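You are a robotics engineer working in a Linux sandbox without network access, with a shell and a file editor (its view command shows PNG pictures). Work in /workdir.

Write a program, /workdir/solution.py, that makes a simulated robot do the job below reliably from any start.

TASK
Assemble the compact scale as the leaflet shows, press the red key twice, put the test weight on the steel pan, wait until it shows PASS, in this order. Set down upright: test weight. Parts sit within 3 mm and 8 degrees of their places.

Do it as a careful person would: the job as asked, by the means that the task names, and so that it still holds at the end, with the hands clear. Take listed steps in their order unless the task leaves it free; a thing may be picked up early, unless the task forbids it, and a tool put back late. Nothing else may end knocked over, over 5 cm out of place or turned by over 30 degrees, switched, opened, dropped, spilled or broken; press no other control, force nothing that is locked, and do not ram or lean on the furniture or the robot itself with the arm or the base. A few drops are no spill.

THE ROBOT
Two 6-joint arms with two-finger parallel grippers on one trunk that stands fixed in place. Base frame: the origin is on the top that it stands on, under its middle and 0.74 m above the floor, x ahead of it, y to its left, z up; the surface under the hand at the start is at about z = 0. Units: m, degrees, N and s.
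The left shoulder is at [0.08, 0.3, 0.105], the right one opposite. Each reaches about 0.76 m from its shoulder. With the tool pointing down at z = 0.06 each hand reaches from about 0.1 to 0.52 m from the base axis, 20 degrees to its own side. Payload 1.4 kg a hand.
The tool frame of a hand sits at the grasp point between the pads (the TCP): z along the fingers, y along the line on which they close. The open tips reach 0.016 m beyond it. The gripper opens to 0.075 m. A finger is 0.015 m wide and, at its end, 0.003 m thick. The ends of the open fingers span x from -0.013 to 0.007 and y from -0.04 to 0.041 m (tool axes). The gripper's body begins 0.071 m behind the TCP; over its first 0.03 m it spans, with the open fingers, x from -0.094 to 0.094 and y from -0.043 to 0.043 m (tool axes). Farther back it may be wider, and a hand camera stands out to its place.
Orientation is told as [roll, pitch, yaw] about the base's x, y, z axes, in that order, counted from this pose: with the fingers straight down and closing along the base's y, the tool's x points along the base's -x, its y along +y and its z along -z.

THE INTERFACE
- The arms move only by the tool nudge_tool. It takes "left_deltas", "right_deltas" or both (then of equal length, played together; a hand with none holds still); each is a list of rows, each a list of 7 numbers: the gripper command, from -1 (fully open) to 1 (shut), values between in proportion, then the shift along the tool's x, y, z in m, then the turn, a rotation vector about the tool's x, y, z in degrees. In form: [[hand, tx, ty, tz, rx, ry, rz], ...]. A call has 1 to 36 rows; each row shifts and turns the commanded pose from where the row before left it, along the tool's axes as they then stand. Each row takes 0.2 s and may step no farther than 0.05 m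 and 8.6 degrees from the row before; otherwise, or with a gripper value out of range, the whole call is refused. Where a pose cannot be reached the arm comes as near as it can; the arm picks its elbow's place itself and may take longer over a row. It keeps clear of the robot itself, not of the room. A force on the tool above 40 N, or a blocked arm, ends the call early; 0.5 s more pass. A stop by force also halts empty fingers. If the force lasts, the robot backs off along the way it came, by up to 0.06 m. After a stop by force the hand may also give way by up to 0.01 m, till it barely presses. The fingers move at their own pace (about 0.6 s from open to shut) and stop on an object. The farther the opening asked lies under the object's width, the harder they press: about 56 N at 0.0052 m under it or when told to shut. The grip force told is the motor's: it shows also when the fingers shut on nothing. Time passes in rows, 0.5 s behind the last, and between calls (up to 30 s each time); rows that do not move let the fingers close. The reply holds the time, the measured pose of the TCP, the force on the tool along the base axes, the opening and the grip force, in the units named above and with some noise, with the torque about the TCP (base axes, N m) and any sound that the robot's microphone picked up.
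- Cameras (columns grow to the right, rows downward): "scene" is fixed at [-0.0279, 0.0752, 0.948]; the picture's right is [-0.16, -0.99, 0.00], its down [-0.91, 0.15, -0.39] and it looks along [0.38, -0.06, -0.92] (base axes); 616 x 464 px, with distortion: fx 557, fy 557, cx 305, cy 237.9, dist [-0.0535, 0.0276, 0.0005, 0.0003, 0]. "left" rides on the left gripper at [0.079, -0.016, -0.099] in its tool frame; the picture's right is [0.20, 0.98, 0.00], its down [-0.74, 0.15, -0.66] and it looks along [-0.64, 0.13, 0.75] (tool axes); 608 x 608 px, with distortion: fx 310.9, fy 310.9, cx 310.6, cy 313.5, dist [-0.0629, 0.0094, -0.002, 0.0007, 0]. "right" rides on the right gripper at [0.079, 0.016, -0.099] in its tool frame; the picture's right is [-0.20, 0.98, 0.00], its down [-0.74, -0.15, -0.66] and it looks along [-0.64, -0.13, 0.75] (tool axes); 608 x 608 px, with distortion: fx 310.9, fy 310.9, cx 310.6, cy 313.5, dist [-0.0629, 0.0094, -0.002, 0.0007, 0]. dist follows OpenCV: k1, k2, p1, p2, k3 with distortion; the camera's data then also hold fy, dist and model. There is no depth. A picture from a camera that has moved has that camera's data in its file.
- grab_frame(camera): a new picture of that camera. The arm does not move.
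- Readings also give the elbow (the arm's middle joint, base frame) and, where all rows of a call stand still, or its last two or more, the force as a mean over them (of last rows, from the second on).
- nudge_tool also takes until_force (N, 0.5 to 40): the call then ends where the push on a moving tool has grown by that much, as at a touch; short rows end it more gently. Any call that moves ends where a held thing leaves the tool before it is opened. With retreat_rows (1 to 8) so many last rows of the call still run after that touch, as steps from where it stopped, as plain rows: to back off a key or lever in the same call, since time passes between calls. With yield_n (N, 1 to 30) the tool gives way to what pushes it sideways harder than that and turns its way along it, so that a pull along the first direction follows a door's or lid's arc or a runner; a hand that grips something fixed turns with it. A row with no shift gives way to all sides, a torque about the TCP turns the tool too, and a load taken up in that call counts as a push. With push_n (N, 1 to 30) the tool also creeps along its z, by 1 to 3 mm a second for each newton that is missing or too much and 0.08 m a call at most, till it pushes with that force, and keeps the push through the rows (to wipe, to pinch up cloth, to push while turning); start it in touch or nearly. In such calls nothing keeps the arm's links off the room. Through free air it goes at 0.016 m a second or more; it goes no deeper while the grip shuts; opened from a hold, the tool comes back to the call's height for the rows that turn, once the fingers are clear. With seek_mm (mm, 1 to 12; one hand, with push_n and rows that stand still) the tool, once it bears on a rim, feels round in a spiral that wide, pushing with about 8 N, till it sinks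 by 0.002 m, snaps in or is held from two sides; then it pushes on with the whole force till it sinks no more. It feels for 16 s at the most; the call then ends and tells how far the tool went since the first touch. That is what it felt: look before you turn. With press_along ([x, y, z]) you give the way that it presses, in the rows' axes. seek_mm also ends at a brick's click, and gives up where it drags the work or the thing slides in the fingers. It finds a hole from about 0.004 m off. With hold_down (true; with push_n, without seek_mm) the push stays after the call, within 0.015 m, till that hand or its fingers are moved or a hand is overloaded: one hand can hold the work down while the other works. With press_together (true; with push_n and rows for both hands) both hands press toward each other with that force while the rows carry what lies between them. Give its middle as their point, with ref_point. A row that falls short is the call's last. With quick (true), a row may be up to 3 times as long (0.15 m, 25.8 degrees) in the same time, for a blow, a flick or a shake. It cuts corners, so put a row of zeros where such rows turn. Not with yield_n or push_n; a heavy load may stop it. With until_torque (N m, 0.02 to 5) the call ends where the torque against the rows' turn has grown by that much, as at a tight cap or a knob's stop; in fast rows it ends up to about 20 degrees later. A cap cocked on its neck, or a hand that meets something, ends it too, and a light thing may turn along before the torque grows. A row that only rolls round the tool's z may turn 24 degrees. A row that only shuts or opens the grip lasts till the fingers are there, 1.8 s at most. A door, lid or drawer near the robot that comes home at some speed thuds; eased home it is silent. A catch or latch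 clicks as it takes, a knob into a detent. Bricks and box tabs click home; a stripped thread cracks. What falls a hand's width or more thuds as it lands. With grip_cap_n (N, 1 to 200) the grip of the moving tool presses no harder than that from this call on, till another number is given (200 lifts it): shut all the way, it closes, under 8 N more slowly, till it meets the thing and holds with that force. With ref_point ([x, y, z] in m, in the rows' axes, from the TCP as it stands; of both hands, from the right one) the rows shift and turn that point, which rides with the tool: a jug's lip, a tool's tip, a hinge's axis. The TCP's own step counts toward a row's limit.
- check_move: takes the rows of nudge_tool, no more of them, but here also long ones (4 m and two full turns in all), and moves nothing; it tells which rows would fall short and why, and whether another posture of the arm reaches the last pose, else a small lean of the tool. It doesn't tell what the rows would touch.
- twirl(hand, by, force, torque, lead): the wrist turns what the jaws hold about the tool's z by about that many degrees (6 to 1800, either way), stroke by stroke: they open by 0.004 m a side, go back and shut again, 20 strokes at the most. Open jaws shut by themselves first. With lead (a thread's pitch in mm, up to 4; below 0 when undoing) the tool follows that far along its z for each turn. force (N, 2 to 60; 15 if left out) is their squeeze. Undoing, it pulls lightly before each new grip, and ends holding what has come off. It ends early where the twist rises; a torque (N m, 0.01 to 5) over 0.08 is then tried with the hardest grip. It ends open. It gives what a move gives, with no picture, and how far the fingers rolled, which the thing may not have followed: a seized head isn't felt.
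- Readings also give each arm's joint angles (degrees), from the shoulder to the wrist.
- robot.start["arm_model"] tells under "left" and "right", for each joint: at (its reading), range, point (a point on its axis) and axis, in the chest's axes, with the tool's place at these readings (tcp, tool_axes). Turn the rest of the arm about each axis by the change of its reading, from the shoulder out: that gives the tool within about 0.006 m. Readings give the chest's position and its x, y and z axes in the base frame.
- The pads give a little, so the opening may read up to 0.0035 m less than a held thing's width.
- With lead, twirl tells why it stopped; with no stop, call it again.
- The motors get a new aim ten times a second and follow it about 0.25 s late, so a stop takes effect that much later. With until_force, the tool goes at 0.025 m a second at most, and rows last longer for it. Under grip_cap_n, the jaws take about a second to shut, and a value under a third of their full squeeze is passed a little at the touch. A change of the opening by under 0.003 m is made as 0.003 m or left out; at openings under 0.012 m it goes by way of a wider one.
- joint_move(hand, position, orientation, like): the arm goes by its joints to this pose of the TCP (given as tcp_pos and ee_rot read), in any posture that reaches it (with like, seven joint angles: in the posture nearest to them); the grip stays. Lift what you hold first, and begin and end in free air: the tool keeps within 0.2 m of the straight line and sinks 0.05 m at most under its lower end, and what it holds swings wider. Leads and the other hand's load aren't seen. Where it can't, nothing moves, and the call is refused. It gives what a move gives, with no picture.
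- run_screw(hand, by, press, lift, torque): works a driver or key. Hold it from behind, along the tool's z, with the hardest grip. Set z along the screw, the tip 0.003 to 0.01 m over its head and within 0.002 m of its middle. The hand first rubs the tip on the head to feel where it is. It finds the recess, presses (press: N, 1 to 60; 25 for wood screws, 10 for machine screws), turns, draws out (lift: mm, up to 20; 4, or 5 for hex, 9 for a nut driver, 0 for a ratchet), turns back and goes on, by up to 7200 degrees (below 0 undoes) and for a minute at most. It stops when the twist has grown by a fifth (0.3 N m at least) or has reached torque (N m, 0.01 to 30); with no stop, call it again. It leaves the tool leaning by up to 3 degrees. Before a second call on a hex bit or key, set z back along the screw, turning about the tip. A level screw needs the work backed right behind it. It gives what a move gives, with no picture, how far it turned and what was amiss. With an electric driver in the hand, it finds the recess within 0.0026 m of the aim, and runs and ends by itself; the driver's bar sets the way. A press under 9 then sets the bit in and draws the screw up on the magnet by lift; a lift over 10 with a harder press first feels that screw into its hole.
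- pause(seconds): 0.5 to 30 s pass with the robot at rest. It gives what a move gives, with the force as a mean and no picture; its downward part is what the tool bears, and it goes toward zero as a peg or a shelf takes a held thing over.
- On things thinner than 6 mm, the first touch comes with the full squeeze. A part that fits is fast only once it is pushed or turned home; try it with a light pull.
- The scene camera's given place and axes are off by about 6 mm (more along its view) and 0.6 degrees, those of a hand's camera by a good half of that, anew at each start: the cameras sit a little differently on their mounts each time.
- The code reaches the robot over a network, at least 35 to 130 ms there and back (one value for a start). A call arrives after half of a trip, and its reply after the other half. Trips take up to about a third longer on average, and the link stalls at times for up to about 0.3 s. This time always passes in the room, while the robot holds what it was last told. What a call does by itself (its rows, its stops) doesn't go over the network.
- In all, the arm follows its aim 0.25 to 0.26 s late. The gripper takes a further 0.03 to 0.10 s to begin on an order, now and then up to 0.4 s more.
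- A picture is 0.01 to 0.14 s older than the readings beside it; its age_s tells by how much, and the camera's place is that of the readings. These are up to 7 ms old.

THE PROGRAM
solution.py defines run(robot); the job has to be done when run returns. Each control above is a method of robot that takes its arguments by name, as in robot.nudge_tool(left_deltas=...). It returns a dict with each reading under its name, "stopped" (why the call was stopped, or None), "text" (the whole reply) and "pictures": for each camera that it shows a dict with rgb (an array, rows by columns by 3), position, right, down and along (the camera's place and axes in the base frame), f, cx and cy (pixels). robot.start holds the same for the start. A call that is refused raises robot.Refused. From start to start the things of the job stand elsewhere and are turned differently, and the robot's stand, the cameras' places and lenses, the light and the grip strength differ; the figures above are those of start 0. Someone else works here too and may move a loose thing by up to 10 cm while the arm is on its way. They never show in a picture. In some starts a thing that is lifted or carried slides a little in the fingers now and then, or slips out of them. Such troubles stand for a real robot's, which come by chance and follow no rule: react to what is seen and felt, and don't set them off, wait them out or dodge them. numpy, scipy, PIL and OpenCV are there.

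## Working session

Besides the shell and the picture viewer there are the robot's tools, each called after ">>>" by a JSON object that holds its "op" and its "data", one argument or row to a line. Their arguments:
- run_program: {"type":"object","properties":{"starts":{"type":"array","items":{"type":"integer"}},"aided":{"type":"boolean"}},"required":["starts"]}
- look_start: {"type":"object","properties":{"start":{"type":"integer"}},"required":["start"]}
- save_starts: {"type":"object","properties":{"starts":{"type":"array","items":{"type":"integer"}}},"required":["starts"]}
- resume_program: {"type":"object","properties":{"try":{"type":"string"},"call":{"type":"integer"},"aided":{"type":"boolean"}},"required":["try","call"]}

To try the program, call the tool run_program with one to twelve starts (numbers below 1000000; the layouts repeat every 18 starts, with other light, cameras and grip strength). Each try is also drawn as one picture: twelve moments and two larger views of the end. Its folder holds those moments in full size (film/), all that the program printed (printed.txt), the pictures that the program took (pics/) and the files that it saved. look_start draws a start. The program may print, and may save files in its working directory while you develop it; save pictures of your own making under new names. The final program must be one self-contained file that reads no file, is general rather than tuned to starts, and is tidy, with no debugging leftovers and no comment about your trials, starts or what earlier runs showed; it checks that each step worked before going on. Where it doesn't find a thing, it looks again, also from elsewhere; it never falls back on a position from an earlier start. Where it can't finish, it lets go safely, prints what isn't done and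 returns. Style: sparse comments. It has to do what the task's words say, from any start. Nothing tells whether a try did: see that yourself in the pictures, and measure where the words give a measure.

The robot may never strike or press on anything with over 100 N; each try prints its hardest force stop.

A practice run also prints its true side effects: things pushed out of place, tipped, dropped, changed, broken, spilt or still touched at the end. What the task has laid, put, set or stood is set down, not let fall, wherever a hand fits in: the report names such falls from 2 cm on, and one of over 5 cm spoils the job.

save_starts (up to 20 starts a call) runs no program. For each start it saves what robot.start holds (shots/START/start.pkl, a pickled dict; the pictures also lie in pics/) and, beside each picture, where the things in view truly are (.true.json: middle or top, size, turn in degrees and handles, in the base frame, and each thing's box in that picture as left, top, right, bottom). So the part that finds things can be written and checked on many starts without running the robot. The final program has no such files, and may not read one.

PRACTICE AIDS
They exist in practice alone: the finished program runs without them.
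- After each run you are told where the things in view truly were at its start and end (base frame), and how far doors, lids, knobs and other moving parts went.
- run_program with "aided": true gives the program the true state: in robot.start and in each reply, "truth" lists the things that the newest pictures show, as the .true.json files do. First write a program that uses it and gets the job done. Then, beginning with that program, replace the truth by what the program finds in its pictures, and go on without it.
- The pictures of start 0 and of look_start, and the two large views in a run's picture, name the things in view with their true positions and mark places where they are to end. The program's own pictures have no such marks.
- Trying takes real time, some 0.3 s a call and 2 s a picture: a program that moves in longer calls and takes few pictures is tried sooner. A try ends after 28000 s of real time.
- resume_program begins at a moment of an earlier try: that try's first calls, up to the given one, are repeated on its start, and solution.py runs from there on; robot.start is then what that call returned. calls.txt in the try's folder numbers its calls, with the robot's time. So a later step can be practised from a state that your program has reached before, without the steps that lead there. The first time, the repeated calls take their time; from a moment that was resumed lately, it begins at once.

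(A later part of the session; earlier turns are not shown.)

```bash
cd /workdir; ls runs/002_start0 runs/002_start0/*/; cut -c1-600 runs/002_start0/printed.txt | head -90; cut -c1-200 runs/002_start0/calls.txt | head
```

```text
runs/002_start0:
calls.txt
film
film.png
pics
printed.txt
solution.py

runs/002_start0/film/:
00_0s.png
01_0s.png
02_5s.png
03_5s.png
04_11s.png
05_11s.png
06_16s.png
07_16s.png
08_21s.png
09_21s.png
10_22s.png
11_22s.png

runs/002_start0/pics/:
000_left.json
000_left.png
000_right.json
000_right.png
000_scene.json
000_scene.png
006_left.json
006_left.png
009_left.json
009_left.png
011_left.json
011_left.png
013_left.json
013_left.png
017_left.json
017_left.png
019_left.json
019_left.png
021_left.json
021_left.png
024_left.json
024_left.png
027_left.json
027_left.png
030_left.json
030_left.png
['Refused', 'start']
go left [0.39 0.29 0.16] [0, 0, 0] -> [0.3914, 0.2894, 0.1557] [-0.1, -0.5, -0.3] [1.2, -0.2, -0.3] None 1.0 [] 0.37
t: 1.0
left_tcp_pos: [0.3914, 0.2894, 0.1557]
left_ee_rot: [-0.1, -0.5, -0.3]
left_ft_force: [1.2, -0.2, -0.3]
left_moment: [-0.04, -0.04, -0.03]
left_width: 0.075
left_grasp_force: 0.2
left_joint angles: [1.6, 23.7, 0.0, 68.8, 87.0, 89.9, 1.3]
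left_elbow: [0.1861, 0.297, 0.3469]
right_tcp_pos: [0.3995, -0.2967, 0.1187]
right_ee_rot: [0.3, 1.5, 0.3]
right_ft_force: [-0.4, -0.4, 0.2]
right_moment: [0.0, -0.01, -0.03]
right_width: 0.075
right_grasp_force: 0.0
right_joint angles: [0.4, 26.6, 0.0, 73.4, 81.6, 89.7, 0.1]
right_elbow: [0.1981, -0.2991, 0.3408]
left joints allow a turn about the tool's z of: [0.0, 0.0]
chest position: [-0.0001, -0.0001, 0.1051]
chest axes: [[1.0, 0.0, 0.0], [0.0, 1.0, 0.0], [0.0, 0.0, 1.0]]
dict_keys(['stopped', 'text', 't', 'left_tcp_pos', 'left_ee_rot', 'left_ft_force', 'left_moment', 'left_width', 'left_grasp_force', 'left_joint angles', 'left_elbow', 'right_tcp_pos', 'right_ee_rot', 'right_ft_force', 'right_moment', 'right_width', 'right_grasp_force', 'right_joint angles', 'right_elbow', "left joints allow a turn about the tool's z of", 'chest position', 'chest axes', 'truth', 'pictures'])
go left [0.39 0.29 0.16] [0, 0, 0] -> [0.3915, 0.2895, 0.1555] [-0.2, -0.5, -0.3] [0.1, 0.6, -0.1] None 1.7 [] 0.29
go left [0.39 0.29 0.16] [0, 0, 0] -> [0.3915, 0.2895, 0.1556] [-0.2, -0.5, -0.3] [0.1, 0.6, -2.0] None 2.5 [] 0.28
go left [0.39 0.29 0.16] [0, 0, 0] -> [0.3915, 0.2895, 0.1556] [-0.2, -0.5, -0.3] [-0.3, 0.2, -1.4] None 3.2 [] 0.25
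go left [0.4  0.02 0.16] [0, 0, 0] -> [0.3914, 0.2802, 0.1571] [-0.2, -0.6, -0.3] [0.0, -0.1, 0.2] None 4.0 [] 0.28
snap ['stopped', 'text', 'taken', 'truth', 'pictures'] 0.6
taken
go left [0.42 0.02 0.08] [0, 0, 0] -> [0.4105, 0.2807, 0.0807] [-0.2, -0.7, -0.1] [0.1, -0.5, 1.7] None 5.2 [] 0.44
snap ['stopped', 'text', 'taken', 'truth', 'pictures'] 0.68
go left [0.36 0.02 0.08] [0, 0, 0] -> [0.3501, 0.2813, 0.0772] [-0.2, -0.2, -0.2] [3.5, 0.7, 0.8] None 6.4 [] 0.46
snap ['stopped', 'text', 'taken', 'truth', 'pictures'] 0.52
go left [0.47 0.02 0.07] [0, 0, 0] -> [0.4594, 0.2786, 0.0702] [-0.2, -0.6, -0.1] [-7.2, -0.2, -2.2] None 7.8 [] 0.53
snap ['stopped', 'text', 'taken', 'truth', 'pictures'] 0.52
go left [0.4  0.02 0.16] [0, 0, 0] -> [0.3909, 0.2816, 0.1551] [-0.2, -0.4, -0.1] [4.9, -0.1, 1.0] None 9.2 [] 0.52
go left [0.46 0.1  0.16] [0, -25, 0] -> [0.4495, 0.361, 0.1581] [0.0, -25.1, 0.2] [3.2, 0.3, 1.6] None 10.6 [] 0.48
snap ['stopped', 'text', 'taken', 'truth', 'pictures'] 0.75
go left [ 0.46 -0.05  0.16] [0, -25, 0] -> [0.4497, 0.2112, 0.1586] [-0.4, -25.6, -0.2] [-5.3, 2.0, -2.9] None 12.4 [] 0.62
snap ['stopped', 'text', 'taken', 'truth', 'pictures'] 0.56
go left [0.46 0.1  0.26] [0, -35, 0] -> [0.4498, 0.3615, 0.2609] [0.1, -35.9, 0.1] [3.9, -0.4, 3.6] None 14.4 [] 0.67
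snap ['stopped', 'text', 'taken', 'truth', 'pictures'] 0.57
go left [ 0.46 -0.05  0.26] [0, -35, 0] -> [0.4488, 0.2114, 0.259] [-0.2, -35.6, -0.1] [-3.9, 1.6, -4.9] None 16.2 [] 0.6
snap ['stopped', 'text', 'taken', 'truth', 'pictures'] 0.69
go left [0.4  0.02 0.16] [0, 0, 0] -> [0.3903, 0.2806, 0.1597] [0.2, -1.0, 0.3] [-5.4, -0.1, -2.9] None 18.0 [] 0.61
go left [ 0.43 -0.01  0.08] [0, 0, -90] -> [0.4194, 0.252, 0.0767] [0.1, 0.0, -89.4] [3.6, -0.8, 1.5] None 21.2 [] 1.15
snap ['stopped', 'text', 'taken', 'truth', 'pictures'] 0.6
go left [ 0.37 -0.01  0.08] [0, 0, -90] -> [0.3604, 0.2518, 0.0767] [0.2, -0.1, -90.1] [4.3, 0.6, 1.4] None 22.4 [] 0.52
snap ['stopped', 'text', 'taken', 'truth', 'pictures'] 0.62
{'stopped': None, 'text': 'left hand would fall short: row 2, 3 (row 2: joint 4 at its end (1 is at the shoulder); short by 0.189 m and 0.0 degrees; no clear posture reaches the last pose from here)', 'left hand would fall short': 'row 2, 3 (row 2: joint 4 at its end (1 is at the shoulder); short by 0.189 m and 0.0 degrees; no clear posture reaches the last pose from here)', 'truth': [{'name': 'dust seal', 'centre': [0.294, 0.112, 0.014], 'size': [0.03, 0.03, 0.009], 'yaw': -132.0, 'tilt': 0, 'foot_top_z': [0.009, 0.018]}, {'name': 'steel pan', 'centre': [0.475, -0.143, 0.014], 'size': [0.049,
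1 1.0 s nudge_tool
2 1.7 s nudge_tool
3 2.5 s nudge_tool
4 3.2 s nudge_tool
5 4.0 s nudge_tool
6 4.0 s grab_frame
7 5.2 s nudge_tool
8 5.2 s grab_frame
9 6.4 s nudge_tool
10 6.4 s grab_frame
```

```bash
mkdir -p /workdir/dev; cd /workdir/dev; cat > kin.py <<'EOF'
import numpy as np, cv2
from scipy.spatial.transform import Rotation as Rot
R0=np.diag([-1.,1,-1])
def rpy(r): return Rot.from_euler('xyz',r,degrees=True).as_matrix()@R0
def rod(v): return cv2.Rodrigues(np.asarray(v,float))[0]
def unrod(R): return Rot.from_matrix(R).as_rotvec()
J=[0,1,3,4,5,6]
class Kin:
    def __init__(s,m,chest):
        s.at=np.radians(np.array(m['at'])[J]); s.rng=np.radians(np.array(m['range'])[J])
        s.pt=np.array(m['point'])[J]+chest; s.ax=np.array(m['axis'])[J]; s.ax/=np.linalg.norm(s.ax,axis=1)[:,None]
        s.tcp=np.array(m['tcp'])+chest; s.R=Rot.from_matrix(np.array(m['tool_axes']).T).as_matrix()
    def fk(s,q):
        R=np.eye(3);t=np.zeros(3);P=[];A=[]
        for i in range(6):
            P.append(R@s.pt[i]+t);A.append(R@s.ax[i])
            Ri=rod(s.ax[i]*(q[i]-s.at[i])); t=t+R@(s.pt[i]-Ri@s.pt[i]); R=R@Ri
        p=R@s.tcp+t;P=np.array(P);A=np.array(A)
        return p,R@s.R,np.vstack([np.cross(A,p-P).T,A.T]),P
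    def ik(s,p,R,q=None):
        if q is None:
            q=s.at.copy(); a=np.arctan2(p[1]-s.pt[0][1],p[0]-s.pt[0][0]); q[0]=a*s.ax[0][2]
            yaw=np.arctan2(-R[0,1],R[1,1]); q[5]=((yaw-a+np.pi)%(2*np.pi)-np.pi)*np.sign(s.ax[5][2])
        for _ in range(40):
            p1,R1,Jm,_=s.fk(q); e=np.r_[p-p1,unrod(R@R1.T)]
            if np.abs(e).max()<1e-5: return q
            d=np.linalg.solve(Jm.T@Jm+1e-5*np.eye(6),Jm.T@e); q=q+d*min(1,0.4/np.abs(d).max())
        return None
    def margin(s,q):
        return -999 if q is None else np.degrees(min((q-s.rng[:,0]).min(),(s.rng[:,1]-q).min()))
if __name__=='__main__':
    import pickle
    st=pickle.load(open('../shots/0/start.pkl','rb'))
    K=Kin(st['arm_model']['left'],np.array(st['chest position']))
    print(K.fk(np.radians([1.6, 23.7, 68.8, 87.0, 89.9, 1.3]))[0])
    for pitch in (0,-10,-20,-30,15,30):
        print('pitch',pitch)
        for z in (0.01,0.04,0.07,0.1,0.13,0.16,0.2,0.25):
            print(z,' '.join('%4d'%K.margin(K.ik(np.array([0.06+r,0.3,z]),rpy([0,pitch,0]))) for r in np.arange(0.1,0.66,0.04)))
    print(np.arange(0.1,0.66,0.04))
    for i in range(18):
        st=pickle.load(open(f'../shots/{i}/start.pkl','rb')); print(st['chest position'],st['arm_model']['left']['point'][0],st['arm_model']['right']['point'][0],st['left_tcp_pos'],st['pictures']['scene']['position'],st['pictures']['scene']['f'],st['pictures']['left']['f'])
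EOF
python3 kin.py
```

```text
[0.39132993 0.28933351 0.15539693]
pitch 0
0.01   24   31   39   39   38   35   31   26   19    7 -999 -999 -999 -999 -999
0.04   25   29   31   32   31   29   25   20   13   -3 -999 -999 -999 -999 -999
0.07   17   22   24   25   24   22   19   14    6 -999 -999 -999 -999 -999 -999
0.1   10   14   17   18   17   15   12    7   -2 -999 -999 -999 -999 -999 -999
0.13    4    8   10   11   11    9    5    0 -999 -999 -999 -999 -999 -999 -999
0.16   -2    1    3    4    4    2   -1   -9 -999 -999 -999 -999 -999 -999 -999
0.2  -10   -7   -5   -4   -5   -8  -13 -999 -999 -999 -999 -999 -999 -999 -999
0.25  -20  -18  -17  -17  -19  -25 -999 -999 -999 -999 -999 -999 -999 -999 -999
pitch -10
0.01   19   24   31   39   47   47   44   41   36   29   17 -999 -999 -999 -999
0.04   26   30   36   40   41   40   38   35   30   22    6 -999 -999 -999 -999
0.07   20   26   30   33   34   33   31   28   23   15 -999 -999 -999 -999 -999
0.1   13   19   23   26   27   26   25   21   16    6 -999 -999 -999 -999 -999
0.13    7   13   17   19   20   20   18   14    8 -999 -999 -999 -999 -999 -999
0.16    1    6   10   12   13   13   11    7    0 -999 -999 -999 -999 -999 -999
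0.2   -5   -1    1    3    4    3    0   -4 -999 -999 -999 -999 -999 -999 -999
0.25  -15  -12   -9   -8   -8  -10  -16 -999 -999 -999 -999 -999 -999 -999 -999
pitch -20
0.01   15   18   23   30   38   46   56   55   52   47   40   29 -999 -999 -999
0.04   22   25   29   35   43   51   51   49   45   41   34   20 -999 -999 -999
0.07   21   30   36   41   44   45   44   42   39   34   27 -999 -999 -999 -999
0.1   16   23   30   34   37   38   37   36   33   27   18 -999 -999 -999 -999
0.13   10   17   23   27   30   31   31   29   26   20    6 -999 -999 -999 -999
0.16    5   12   17   21   23   24   24   22   18   11 -999 -999 -999 -999 -999
0.2    0    4    9   12   14   15   14   12    6 -999 -999 -999 -999 -999 -999
0.25   -9   -5   -1    1    2    2    0   -4 -999 -999 -999 -999 -999 -999 -999
pitch -30
0.01   11   12   16   21   28   36   45   54   65   64   59   52   42 -999 -999
0.04   18   19   22   27   33   41   49   58   61   58   53   46   34 -999 -999
0.07   22   26   29   33   39   46   54   57   55   52   47   40   12 -999 -999
0.1   18   27   35   40   45   49   50   50   48   45   40   32 -999 -999 -999
0.13   14   22   29   35   39   42   43   43   41   38   33   22 -999 -999 -999
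0.16    9   17   24   29   33   35   36   36   34   31   25 -999 -999 -999 -999
0.2    4   10   16   21   24   26   27   27   25   20    8 -999 -999 -999 -999
0.25   -3    1    6   10   13   15   15   14   10 -999 -999 -999 -999 -999 -999
pitch 15
0.01   29   29   28   26   22   18   11    3 -999 -999 -999 -999 -999 -999 -999
0.04   21   22   21   19   16   12    6   -3 -999 -999 -999 -999 -999 -999 -999
0.07   13   14   14   13   10    6    0  -10 -999 -999 -999 -999 -999 -999 -999
0.1    5    7    7    6    3    0   -6  -20 -999 -999 -999 -999 -999 -999 -999
0.13   -1    0    0    0   -2   -7  -14 -999 -999 -999 -999 -999 -999 -999 -999
0.16   -7   -6   -5   -7   -9  -14  -24 -999 -999 -999 -999 -999 -999 -999 -999
0.2  -16  -15  -15  -16  -19  -26 -999 -999 -999 -999 -999 -999 -999 -999 -999
0.25  -27  -27  -27  -30  -36 -999 -999 -999 -999 -999 -999 -999 -999 -999 -999
pitch 30
0.01   23   21   17   13    7    0   -9 -999 -999 -999 -999 -999 -999 -999 -999
0.04   15   14   11    7    2   -4  -14 -999 -999 -999 -999 -999 -999 -999 -999
0.07    8    7    4    1   -3  -10  -21 -999 -999 -999 -999 -999 -999 -999 -999
0.1    0    0   -1   -5   -9  -16  -30 -999 -999 -999 -999 -999 -999 -999 -999
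0.13   -6   -6   -8  -11  -16  -23 -999 -999 -999 -999 -999 -999 -999 -999 -999
0.16  -13  -13  -14  -18  -23  -32 -999 -999 -999 -999 -999 -999 -999 -999 -999
0.2  -22  -22  -24  -27  -33 -999 -999 -999 -999 -999 -999 -999 -999 -999 -999
0.25  -33  -34  -36  -41 -999 -999 -999 -999 -999 -999 -999 -999 -999 -999 -999
[0.1  0.14 0.18 0.22 0.26 0.3  0.34 0.38 0.42 0.46 0.5  0.54 0.58 0.62
 0.66]
[-0.0001, -0.0001, 0.1051] [0.06, 0.3, -0.0409] [0.06, -0.3, -0.0409] [0.3921, 0.2963, 0.1139] [-0.0279  0.0752  0.948 ] 557.0 310.9
[-0.0002, -0.0, 0.105] [0.06, 0.3, -0.0409] [0.06, -0.3, -0.0409] [0.3988, 0.2962, 0.1123] [ 0.0191 -0.0439  0.9986] 553.2 310.9
[0.0001, 0.0001, 0.105] [0.06, 0.3, -0.0409] [0.06, -0.3, -0.0409] [0.3989, 0.2964, 0.1104] [0.0884 0.0197 1.0577] 591.2 310.9
[0.0001, 0.0001, 0.1051] [0.06, 0.3, -0.0409] [0.06, -0.3, -0.0409] [0.3965, 0.2962, 0.1126] [-0.0981 -0.4814  0.7921] 591.2 310.9
[0.0, -0.0002, 0.105] [0.06, 0.3, -0.0409] [0.06, -0.3, -0.0409] [0.3991, 0.2961, 0.1121] [ 0.0263 -0.0115  1.0362] 542.9 310.9
[0.0001, 0.0, 0.1049] [0.06, 0.3, -0.0409] [0.06, -0.3, -0.0409] [0.3922, 0.2964, 0.1128] [ 0.0291 -0.0953  1.0639] 591.2 310.9
[0.0002, 0.0001, 0.1051] [0.06, 0.3, -0.0409] [0.06, -0.3, -0.0409] [0.3977, 0.2968, 0.1239] [-0.0501  0.0468  0.9831] 589.4 310.9
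[0.0001, -0.0001, 0.1051] [0.06, 0.3, -0.0409] [0.06, -0.3, -0.0409] [0.3988, 0.2965, 0.112] [0.0621 0.034  1.0654] 517.3 310.9
[-0.0001, 0.0001, 0.105] [0.06, 0.3, -0.0409] [0.06, -0.3, -0.0409] [0.3976, 0.2963, 0.11] [ 0.0615 -0.0544  1.0493] 573.8 310.9
[0.0, -0.0, 0.1048] [0.06, 0.3, -0.0409] [0.06, -0.3, -0.0409] [0.3987, 0.2964, 0.1099] [-0.0633 -0.1107  1.3475] 591.2 310.9
[0.0002, -0.0001, 0.105] [0.06, 0.3, -0.0409] [0.06, -0.3, -0.0409] [0.3971, 0.2964, 0.1176] [-0.0674 -0.0197  0.9842] 563.7 310.9
[-0.0002, 0.0, 0.105] [0.06, 0.3, -0.0409] [0.06, -0.3, -0.0409] [0.3989, 0.2961, 0.1225] [ 0.0981 -0.0052  1.0392] 539.2 310.9
[0.0, 0.0, 0.1051] [0.06, 0.3, -0.0409] [0.06, -0.3, -0.0409] [0.3993, 0.2962, 0.1113] [-0.1315  0.0628  1.0197] 543.4 310.9
[0.0, -0.0001, 0.1052] [0.06, 0.3, -0.0409] [0.06, -0.3, -0.0409] [0.3978, 0.296, 0.107] [0.0616 0.0515 1.0336] 503.3 310.9
[0.0001, 0.0002, 0.105] [0.06, 0.3, -0.0409] [0.06, -0.3, -0.0409] [0.398, 0.2964, 0.1122] [-0.0042  0.0378  1.0435] 579.4 310.9
[-0.0, -0.0, 0.105] [0.06, 0.3, -0.0409] [0.06, -0.3, -0.0409] [0.3973, 0.2967, 0.1123] [-0.0326  0.07    1.0173] 520.1 310.9
[0.0001, -0.0002, 0.1049] [0.06, 0.3, -0.0409] [0.06, -0.3, -0.0409] [0.4001, 0.2964, 0.102] [-0.0486 -0.018   1.0117] 591.2 310.9
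[-0.0, -0.0, 0.105] [0.06, 0.3, -0.0409] [0.06, -0.3, -0.0409] [0.3979, 0.2967, 0.1095] [ 0.0237 -0.0957  0.9889] 582.9 310.9
```

```bash
cd /workdir; cat > dev/ex.py <<'EOF'
import numpy as np, os, sys, time, pickle
from kin import *
class Ex:
    def __init__(s,robot):
        s.robot=robot; s.r=robot.start
        st=pickle.load(open('/workdir/shots/0/start.pkl','rb'))
        s.K={h:Kin(st['arm_model'][h],np.array(st['chest position'])) for h in ('left','right')}
        s.cmd={h:s.pose(h) for h in ('left','right')}; s.g={'left':-1,'right':-1}; s.n=0; s.log=[]
    def pose(s,h): return np.array(s.r[h+'_tcp_pos']), rpy(s.r[h+'_ee_rot'])
    def ori(s,h,p,yaw,tilt,az=None):
        if az is None: az=np.arctan2(p[1]-s.K[h].pt[0][1],p[0]-0.06)
        else: az=np.radians(az)
        return rod(np.radians(tilt)*np.array([np.sin(az),-np.cos(az),0]))@rpy([0,0,yaw])
    def go(s,h,p,Rb,step=0.03,**kw):
        p0,Ra=s.cmd[h]; p=np.array(p,float)
        m=s.K[h].margin(s.K[h].ik(p,Rb))
        if m<1: print('UNREACH',p,m); return
        rv=unrod(Ra.T@Rb)
        n=int(max(np.linalg.norm(p-p0)/step,np.degrees(np.linalg.norm(rv))/7))+1
        rows=[];Rc=Ra
        for i in range(n):
            rows.append([s.g[h],*(Rc.T@(p-p0)/n),*np.degrees(rv/n)]); Rc=Rc@rod(rv/n)
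        r=s.robot.nudge_tool(**{h+'_deltas':[[float(x) for x in w] for w in rows]},**kw); s.r=r; s.cmd[h]=(p,Rb)
        a,b=s.pose(h)
        print('go',h,p.round(4),'m',round(m),'err',((a-p)*1e3).round(1),np.degrees(unrod(b@Rb.T)).round(1),r[h+'_ft_force'],r['stopped'],r['t'])
        return r
    def snap(s,h):
        r=s.robot.grab_frame(camera=h); s.log.append((h,r['pictures'][h],{k:v for k,v in s.r.items() if k not in('pictures',)},r.get('truth')))
        return r
    def save(s): pickle.dump(s.log,open('log.pkl','wb'))
EOF
cat > solution.py <<'EOF'
import sys; sys.path.insert(0,'/workdir/dev')
from ex import *
def run(robot):
    e=Ex(robot); h='left'
    def v(p,yaw,tilt,az=None,snap=True):
        e.go(h,p,e.ori(h,p,yaw,tilt,az))
        if snap: e.snap(h)
    v([0.39,0.25,0.14],0,15,snap=False)
    v([0.36,0.02,0.14],0,15)
    v([0.36,0.02,0.08],0,5)
    v([0.31,0.02,0.07],0,5)
    v([0.26,0.02,0.06],0,0)
    v([0.40,0.02,0.075],0,15,-90)
    v([0.36,0.0,0.075],-90,10)
    v([0.31,-0.02,0.075],-90,10)
    v([0.31,0.02,0.075],-45,10)
    v([0.31,-0.04,0.075],-45,15)
    v([0.36,0.02,0.14],0,15,snap=False)
    v([0.42,0.10,0.16],0,25,0)
    v([0.42,-0.05,0.16],0,25,0)
    v([0.42,0.10,0.26],0,40,0)
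    v([0.42,-0.05,0.26],0,40,0)
    v([0.39,0.25,0.14],0,15,snap=False)
    h='right'
    v([0.37,-0.2,0.14],0,15,snap=False)
    v([0.36,-0.02,0.075],90,10)
    v([0.31,0.02,0.075],90,10)
    v([0.42,0.0,0.075],60,20)
    v([0.31,-0.02,0.075],45,10)
    e.save()
EOF
```

```text
(no output)
```

>>> {"op": "run_program", "data": {
  "starts": [6]
}}

```text
start 6: the program ran to its end; ended at 32 s after 36 calls; force stops 0; side effects: none; picture: runs/003_start6/film.png
truly, at the start (base frame, m): dust seal middle [0.287, -0.088, 0.014], turned 73.0 degrees; steel pan middle [0.402, -0.116, 0.014], turned -18.0 degrees; pan guard middle [0.389, -0.236, 0.018], turned -16.0 degrees; penlight battery middle [0.172, 0.057, 0.013], turned -6.0 degrees; penlight battery middle [0.25, 0.184, 0.016], turned -166.0 degrees; battery cover middle [0.436, 0.15, 0.018], turned -105.0 degrees; bubble level middle [0.169, 0.097, 0.008], turned -88.0 degrees; pan support middle [0.17, -0.24, 0.009], turned 46.0 degrees; red key middle [0.255, -0.032, 0.031], slid to -0.0 (shut 0.0, open 0.002); test weight middle [0.281, -0.175, 0.042], turned 73.0 degrees; steel pan top [0.402, -0.116, 0.019], turned -18.0 degrees; compact scale middle [0.318, 0.002, 0.03], turned -90.0 degrees; grey key middle [0.232, -0.032, 0.031], slid to -0.0 (shut 0.0, open 0.002); scale job board middle [0.318, 0.002, 0.012], turned -90.0 degrees; leaflet middle [0.578, 0.002, 0.133], turned -90.0 degrees
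truly, at the end (base frame, m): dust seal middle [0.287, -0.088, 0.014], turned 73.0 degrees; steel pan middle [0.402, -0.116, 0.014], turned -18.0 degrees; pan guard middle [0.389, -0.236, 0.018], turned -16.0 degrees; penlight battery middle [0.172, 0.057, 0.013], turned -6.0 degrees; penlight battery middle [0.25, 0.184, 0.016], turned -166.0 degrees; battery cover middle [0.436, 0.15, 0.018], turned -105.0 degrees; bubble level middle [0.169, 0.097, 0.008], turned -88.0 degrees; pan support middle [0.17, -0.24, 0.009], turned 46.0 degrees; red key middle [0.255, -0.032, 0.031], slid to -0.0 (shut 0.0, open 0.002); test weight middle [0.281, -0.175, 0.042], turned 73.0 degrees; steel pan top [0.402, -0.116, 0.019], turned -18.0 degrees; compact scale middle [0.318, 0.002, 0.03], turned -90.0 degrees; scale job board middle [0.318, 0.002, 0.012], turned -90.0 degrees; grey key middle [0.232, -0.032, 0.031], slid to -0.0 (shut 0.0, open 0.002); leaflet middle [0.578, 0.002, 0.133], turned -90.0 degrees
truly, parts that move: red key slides from 0 (shut) to 2 (open) mm: -0 at the start, -0 to -0 on the way, -0 at the end; grey key slides from 0 (shut) to 2 (open) mm: -0 at the start, -0 to -0 on the way, -0 at the end
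go left [0.39 0.25 0.14] m 23 err [-0.8  1.1 -0.6] [-0.3  0.2 -0.2] [3.7, 0.2, 1.4] None 1.2
go left [0.36 0.02 0.14] m 19 err [ 0.8 -0.5  3.2] [ 0.2 -0.2  0. ] [-5.3, 5.3, -3.8] None 3.4
go left [0.36 0.02 0.08] m 17 err [-2.2 -0.7  1.8] [-0.4 -0.2 -0.1] [-4.6, 2.7, -2.0] None 4.6
go left [0.31 0.02 0.07] m 24 err [ 1.3 -0.2 -0.9] [ 0.1  0.4 -0.3] [0.1, 1.0, 0.5] None 5.6
go left [0.26 0.02 0.06] m 23 err [-0.4  1.1 -2.7] [-0.   0.5  0.3] [-3.3, 2.8, -0.7] None 6.8
go left [0.4   0.02  0.075] m 20 err [-0.4 -1.1  1.4] [-0.2 -0.6  0.2] [-4.5, 2.2, -1.0] None 8.4
go left [0.36  0.    0.075] m 24 err [ 0.8  1.2 -2.4] [0.2 0.5 0.5] [-1.1, 1.5, -0.3] None 11.8
go left [ 0.31  -0.02   0.075] m 26 err [-0.7  1.1 -0.4] [ 0.4  0.3 -0.2] [3.7, -2.7, 0.7] None 12.8
go left [0.31  0.02  0.075] m 28 err [-2.1 -0.2 -1.8] [ 0.2  0.2 -0.4] [1.8, -1.9, 0.5] None 14.9
go left [ 0.31  -0.04   0.075] m 30 err [0.  2.7 0.1] [ 0.1 -0.1  0. ] [-2.9, 4.1, -0.5] None 16.1
go left [0.36 0.02 0.14] m 19 err [-1.7 -2.1 -2.8] [ 0.4  0.  -0.1] [-1.0, 0.5, -3.1] None 18.1
go left [0.42 0.1  0.16] m 23 err [-2.3  2.  -3.4] [-0.   0.3  0.1] [1.5, -2.3, 1.6] None 19.5
UNREACH [ 0.42 -0.05  0.16] -999
go left [0.42 0.1  0.26] m 19 err [-0.4  1.2 -4.1] [-0.2  0.5  0.4] [-2.9, 3.8, -4.5] None 21.1
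UNREACH [ 0.42 -0.05  0.26] -999
go left [0.39 0.25 0.14] m 23 err [-0.2 -0.4  5.4] [ 0.1 -0.6  0.3] [3.2, -0.8, 2.6] None 23.2
go right [ 0.37 -0.2   0.14] m 23 err [ 0.8  2.8 -0.9] [0.4 0.4 0.3] [0.7, -0.4, -0.4] None 24.6
go right [ 0.36  -0.02   0.075] m 26 err [ 0.  -1.8 -0.3] [ 0.2  0.1 -0.3] [-4.8, -5.1, -0.7] None 27.7
go right [0.31  0.02  0.075] m 26 err [-0.1 -1.   1.2] [ 0.2 -0.1  0.1] [-1.9, -1.6, -1.3] None 28.9
go right [0.42  0.    0.075] m 33 err [-4.9 -2.1  1.3] [-0.3  0.3  0.5] [-5.8, -4.5, -1.0] None 30.6
go right [ 0.31  -0.02   0.075] m 28 err [ 2.5 -2.  -0.7] [-0.2 -0.3  0.1] [4.3, 4.1, 0.4] None 32.0
```

```bash
cd /workdir; cat > dev/mont.py <<'EOF'
import sys
from PIL import Image, ImageDraw
import os
out=sys.argv[1]; cols=int(sys.argv[2]); sc=float(sys.argv[3]); fs=sys.argv[4:]
ims=[Image.open(f).convert('RGB') for f in fs]
w=int(max(i.width for i in ims)*sc); h=int(max(i.height for i in ims)*sc)
W=Image.new('RGB',(w*cols,h*((len(ims)+cols-1)//cols)))
for j,i in enumerate(ims):
    i=i.resize((int(i.width*sc),int(i.height*sc)),Image.LANCZOS); ImageDraw.Draw(i).text((3,3),os.path.basename(fs[j]),fill=(255,255,0))
    W.paste(i,((j%cols)*w,(j//cols)*h))
W.save(out)
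EOF
ls runs/003_start6/pics/*.png | xargs -n1 basename | tr '\n' ' '; cd runs/003_start6/pics; python3 /workdir/dev/mont.py /workdir/v/a.png 3 1 $(ls *.png | grep -v 000_ | head -6)
```

```text
000_left.png 000_right.png 000_scene.png 003_left.png 005_left.png 008_left.png 010_left.png 012_left.png 015_left.png 017_left.png 019_left.png 021_left.png 025_left.png 026_left.png 028_left.png 029_left.png 034_right.png 037_right.png 039_right.png 041_right.png 
```

View /workdir/v/a.png

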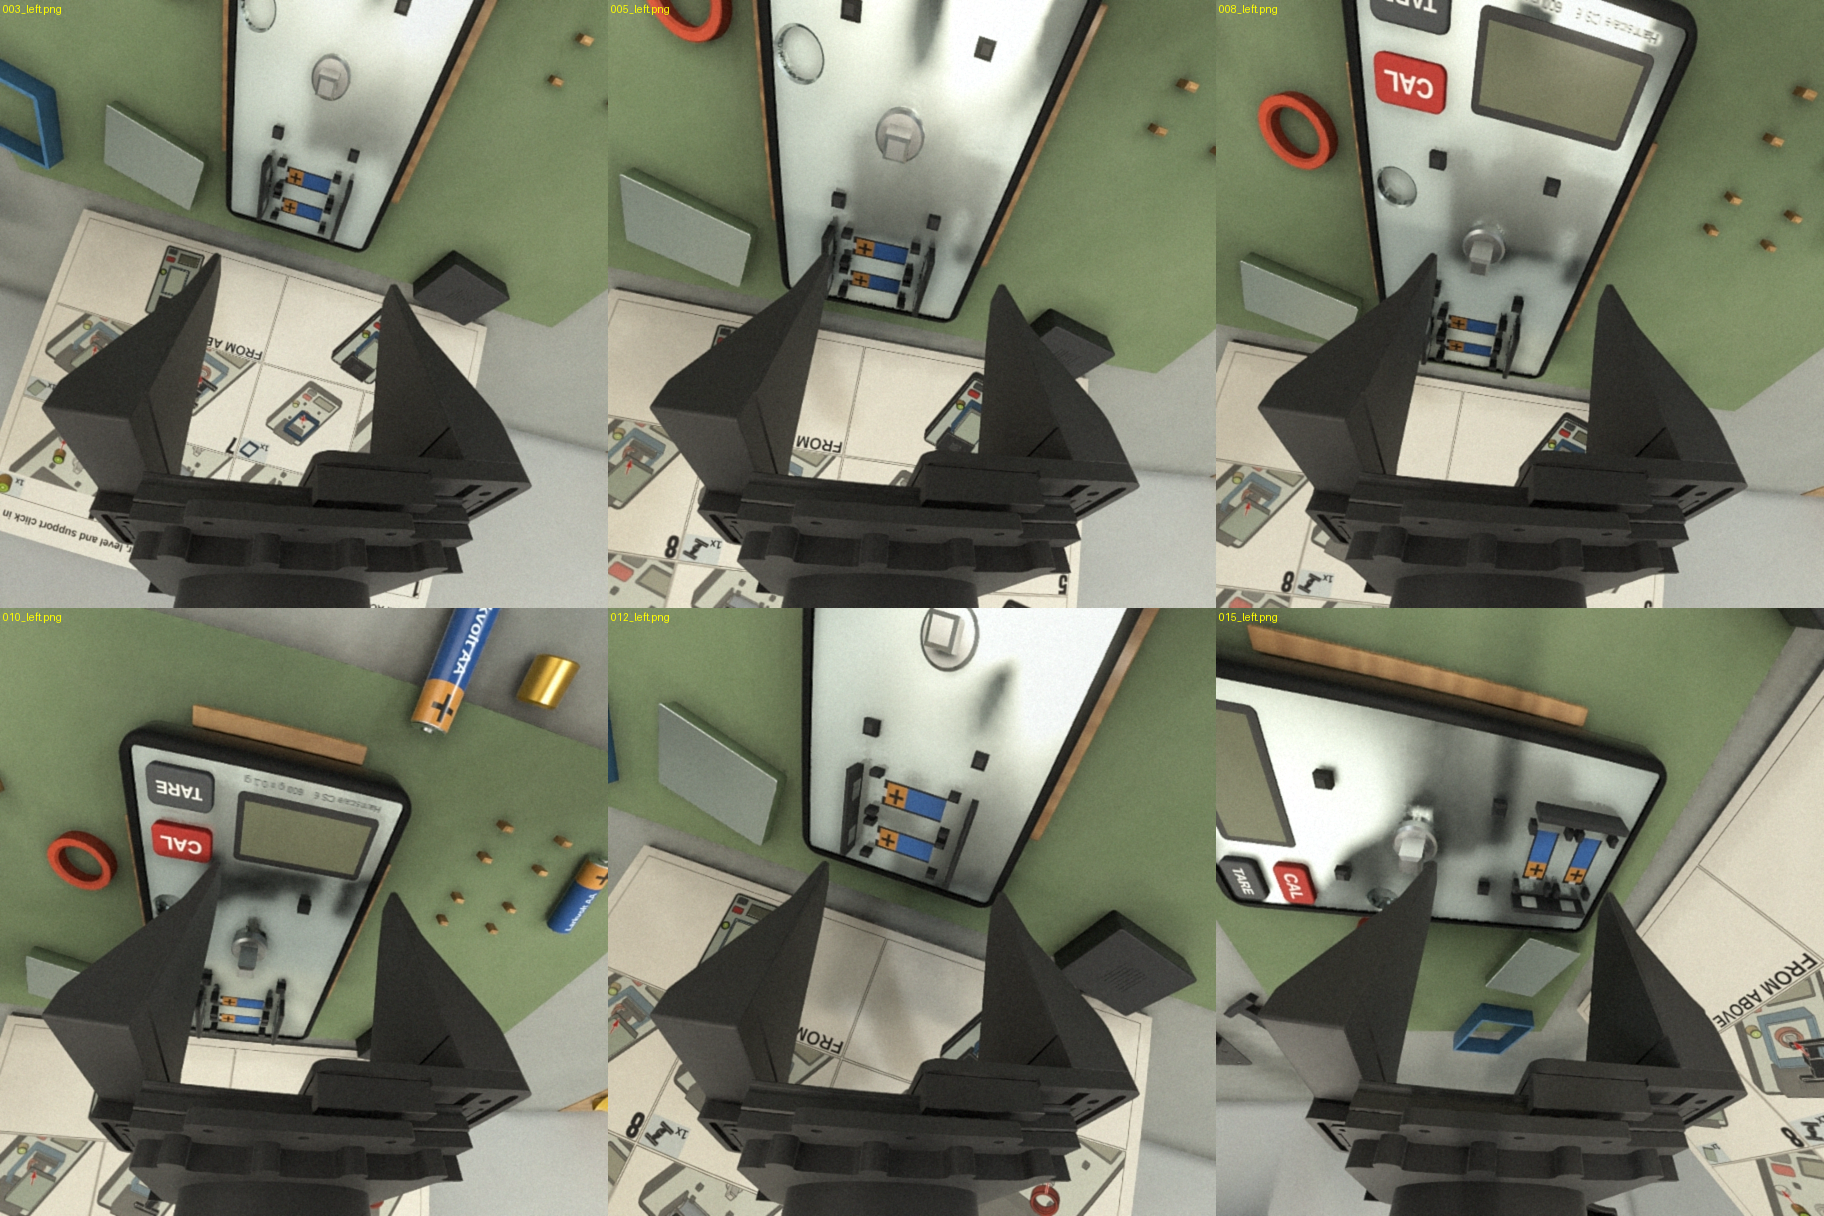

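```bash
cd /workdir; cat > dev/crop.py <<'EOF'
import sys
from PIL import Image, ImageDraw
import os
# crop.py out cols size file:cx,cy,half ...
out=sys.argv[1]; cols=int(sys.argv[2]); S=int(sys.argv[3]); fs=sys.argv[4:]
W=Image.new('RGB',(S*cols,S*((len(fs)+cols-1)//cols)))
for j,a in enumerate(fs):
    f,b=a.split(':'); v=b.split(','); x,y,h=map(int,v[:3])
    i=Image.open(f).convert('RGB').crop((x-h,y-h,x+h,y+h))
    if len(v)>3: g=float(v[3]); i=i.point(lambda t:int(255*(t/255)**g))
    i=i.resize((S,S),Image.BICUBIC); ImageDraw.Draw(i).text((3,3),os.path.basename(a),fill=(255,255,0))
    W.paste(i,((j%cols)*S,(j//cols)*S))
W.save(out)
EOF
cd runs/003_start6/pics; python3 /workdir/dev/mont.py /workdir/v/a.png 3 0.8 017_left.png 019_left.png 021_left.png 034_right.png 037_right.png 039_right.png;  python3 /workdir/dev/crop.py /workdir/v/b.png 3 520 012_left.png:300,215,85,0.6 015_left.png:350,250,75,0.6 005_left.png:270,255,75,0.6  015_left.png:200,240,50 012_left.png:340,35,50 005_left.png:192,55,45
```

```text
(no output)
```

View /workdir/v/a.png

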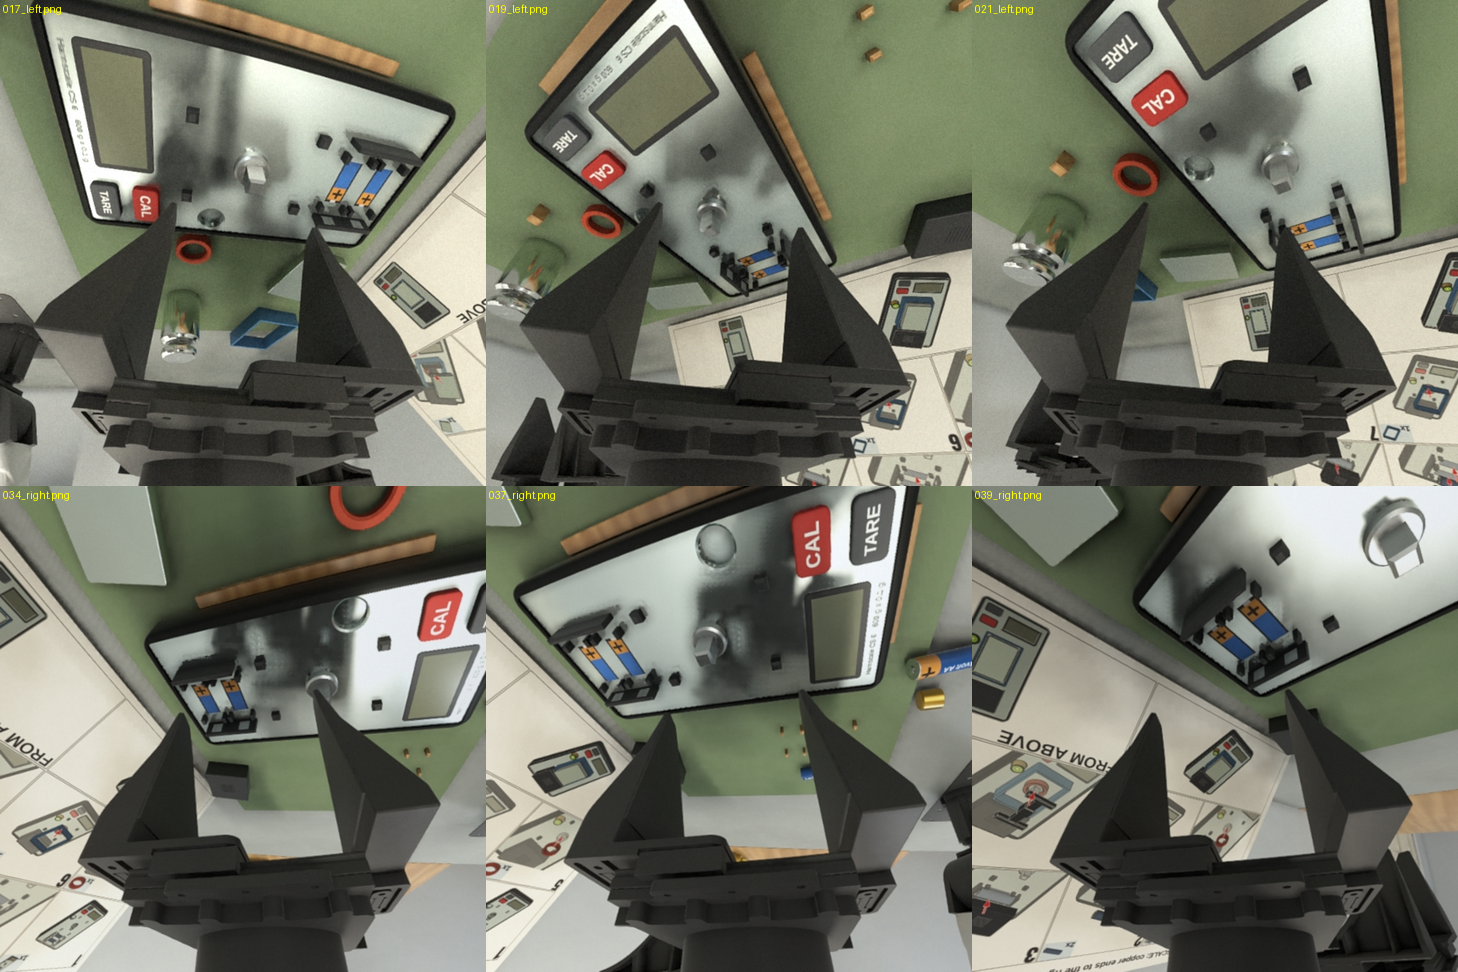

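View /workdir/v/b.png

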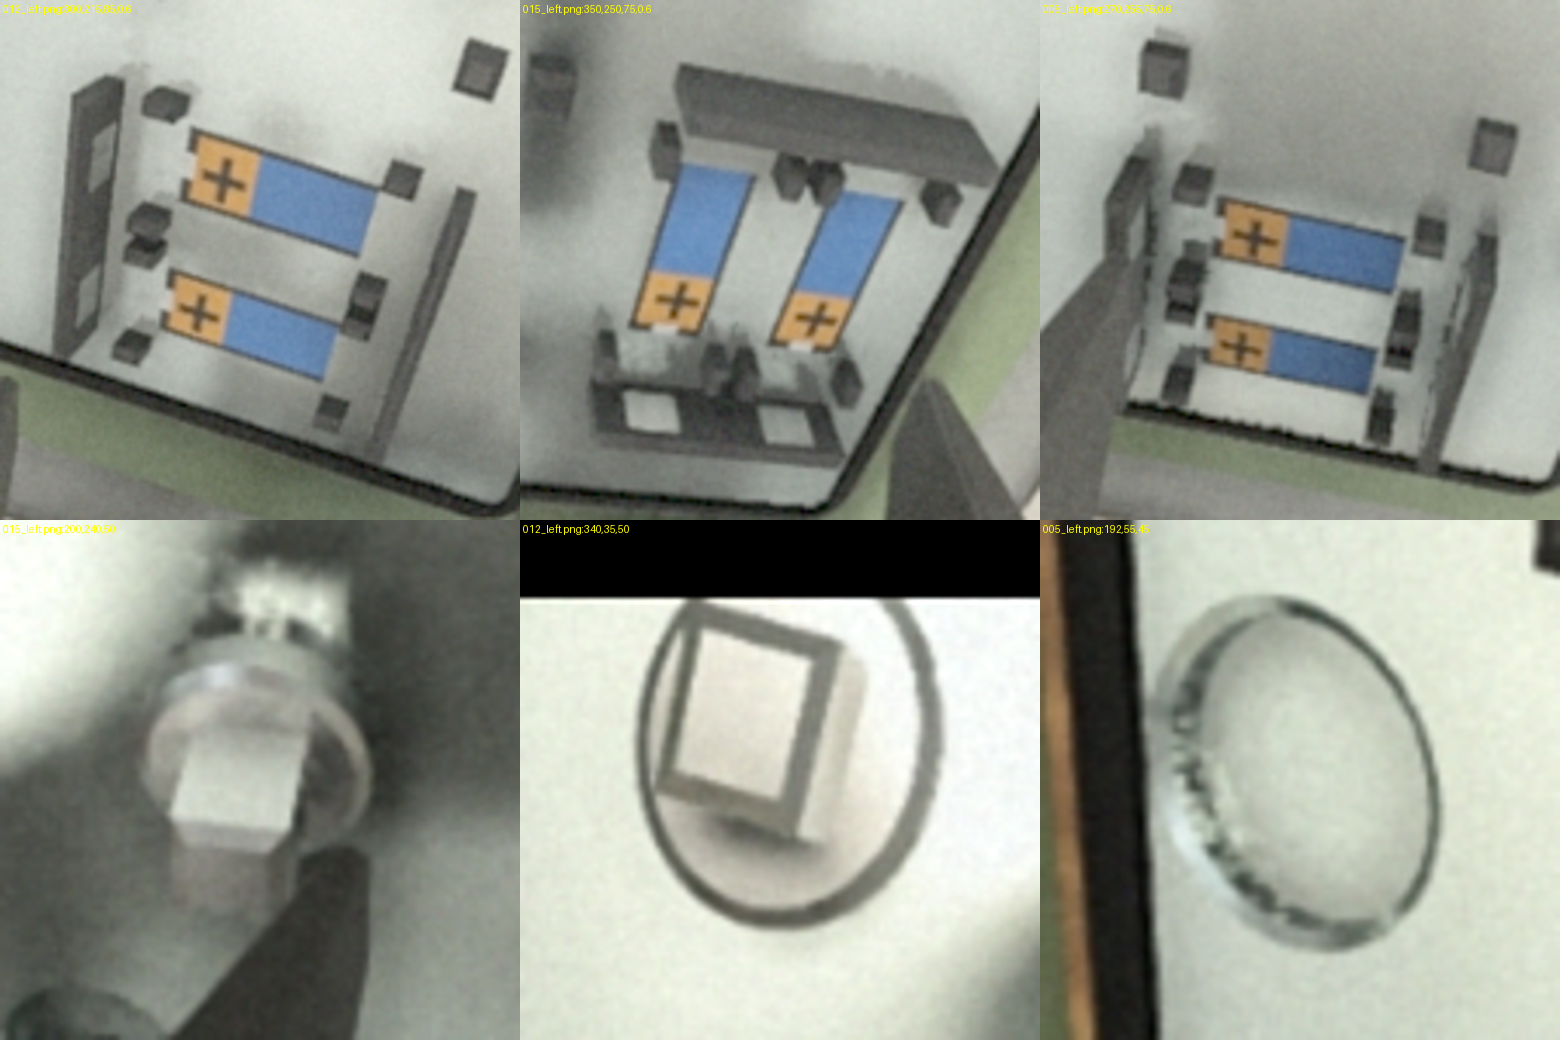

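```bash
cd /workdir/runs/003_start6/pics; python3 -c "
from PIL import Image
a=Image.open('025_left.png').rotate(180);b=Image.open('028_left.png').rotate(180)
W=Image.new('RGB',(1600,700));W.paste(a.crop((0,200,608,608)).resize((912,612),Image.BICUBIC),(0,0));W.paste(b.crop((150,150,608,608)).resize((688,688),Image.BICUBIC),(912,0));W.save('/workdir/v/a.png')"
```

```text
(no output)
```

View /workdir/v/a.png

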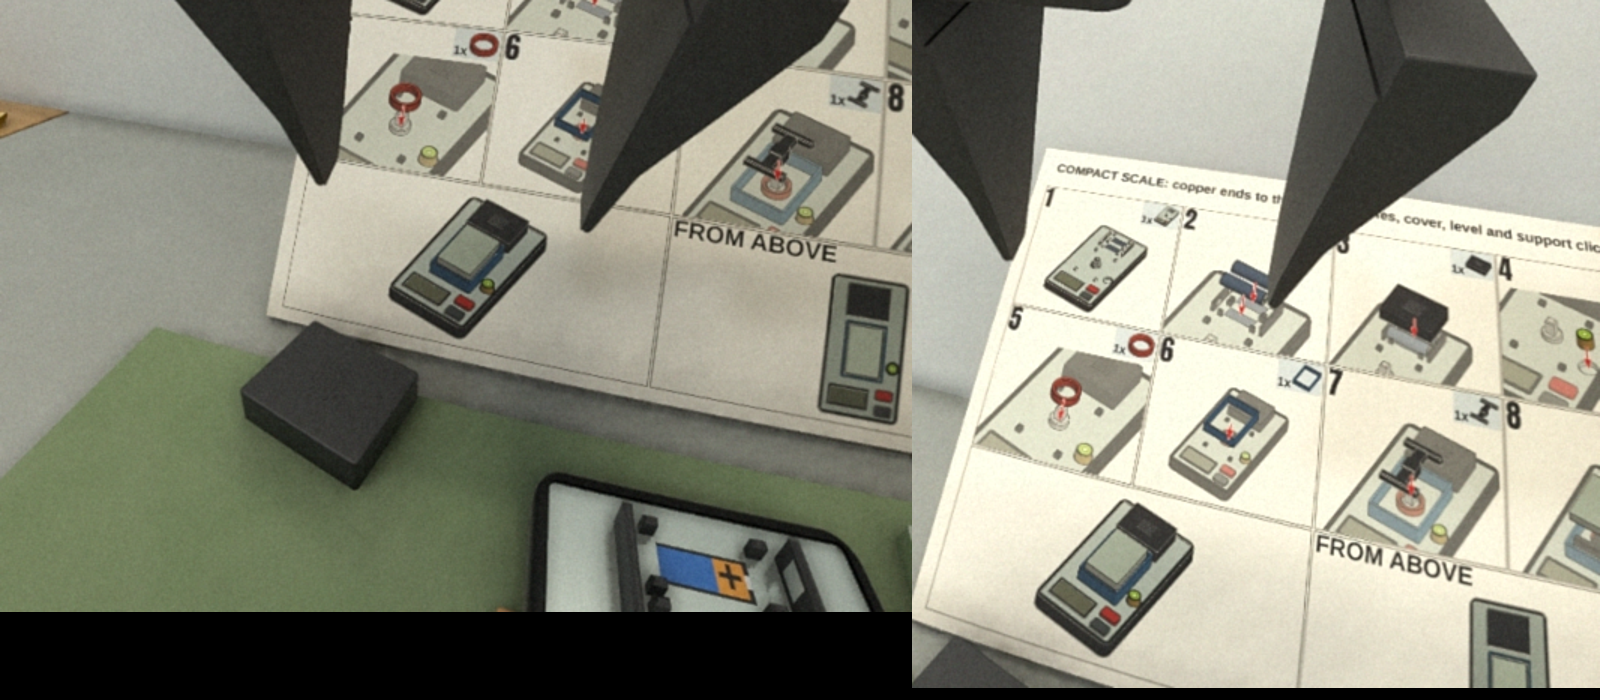

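```bash
cd /workdir; cat > solution.py <<'EOF'
import sys; sys.path.insert(0,'/workdir/dev')
from ex import *
def run(robot):
    e=Ex(robot)
    def v(h,p,yaw,tilt,az=None,snap=True):
        e.go(h,p,e.ori(h,p,yaw,tilt,az))
        if snap: e.snap(h)
    things=[t for t in robot.start['truth'] if 'centre' in t and t['name'] in ('dust seal','steel pan','pan guard','penlight battery','battery cover','bubble level','pan support','test weight')]
    for t in things:
        c=np.array(t['centre']); h='left' if c[1]>0 else 'right'
        az=np.degrees(np.arctan2(c[1]-(0.3 if h=='left' else -0.3),c[0]-0.06))
        r=np.hypot(c[1]-(0.3 if h=='left' else -0.3),c[0]-0.06)
        tilt=0 if r<0.36 else 15
        print(t['name'],e.n)
        v(h,[c[0],c[1],0.11],az,tilt+5,snap=False)
        z=0.095 if t['name']=='test weight' else 0.055
        for dy in (-70,0,70):
            a=np.radians(az+dy)
            v(h,[c[0]+0.015*np.cos(a),c[1]+0.015*np.sin(a),z],az+dy,tilt)
        v(h,[c[0],c[1],0.11],az,tilt+5,snap=False)
    e.save()
EOF
```

```text
(no output)
```

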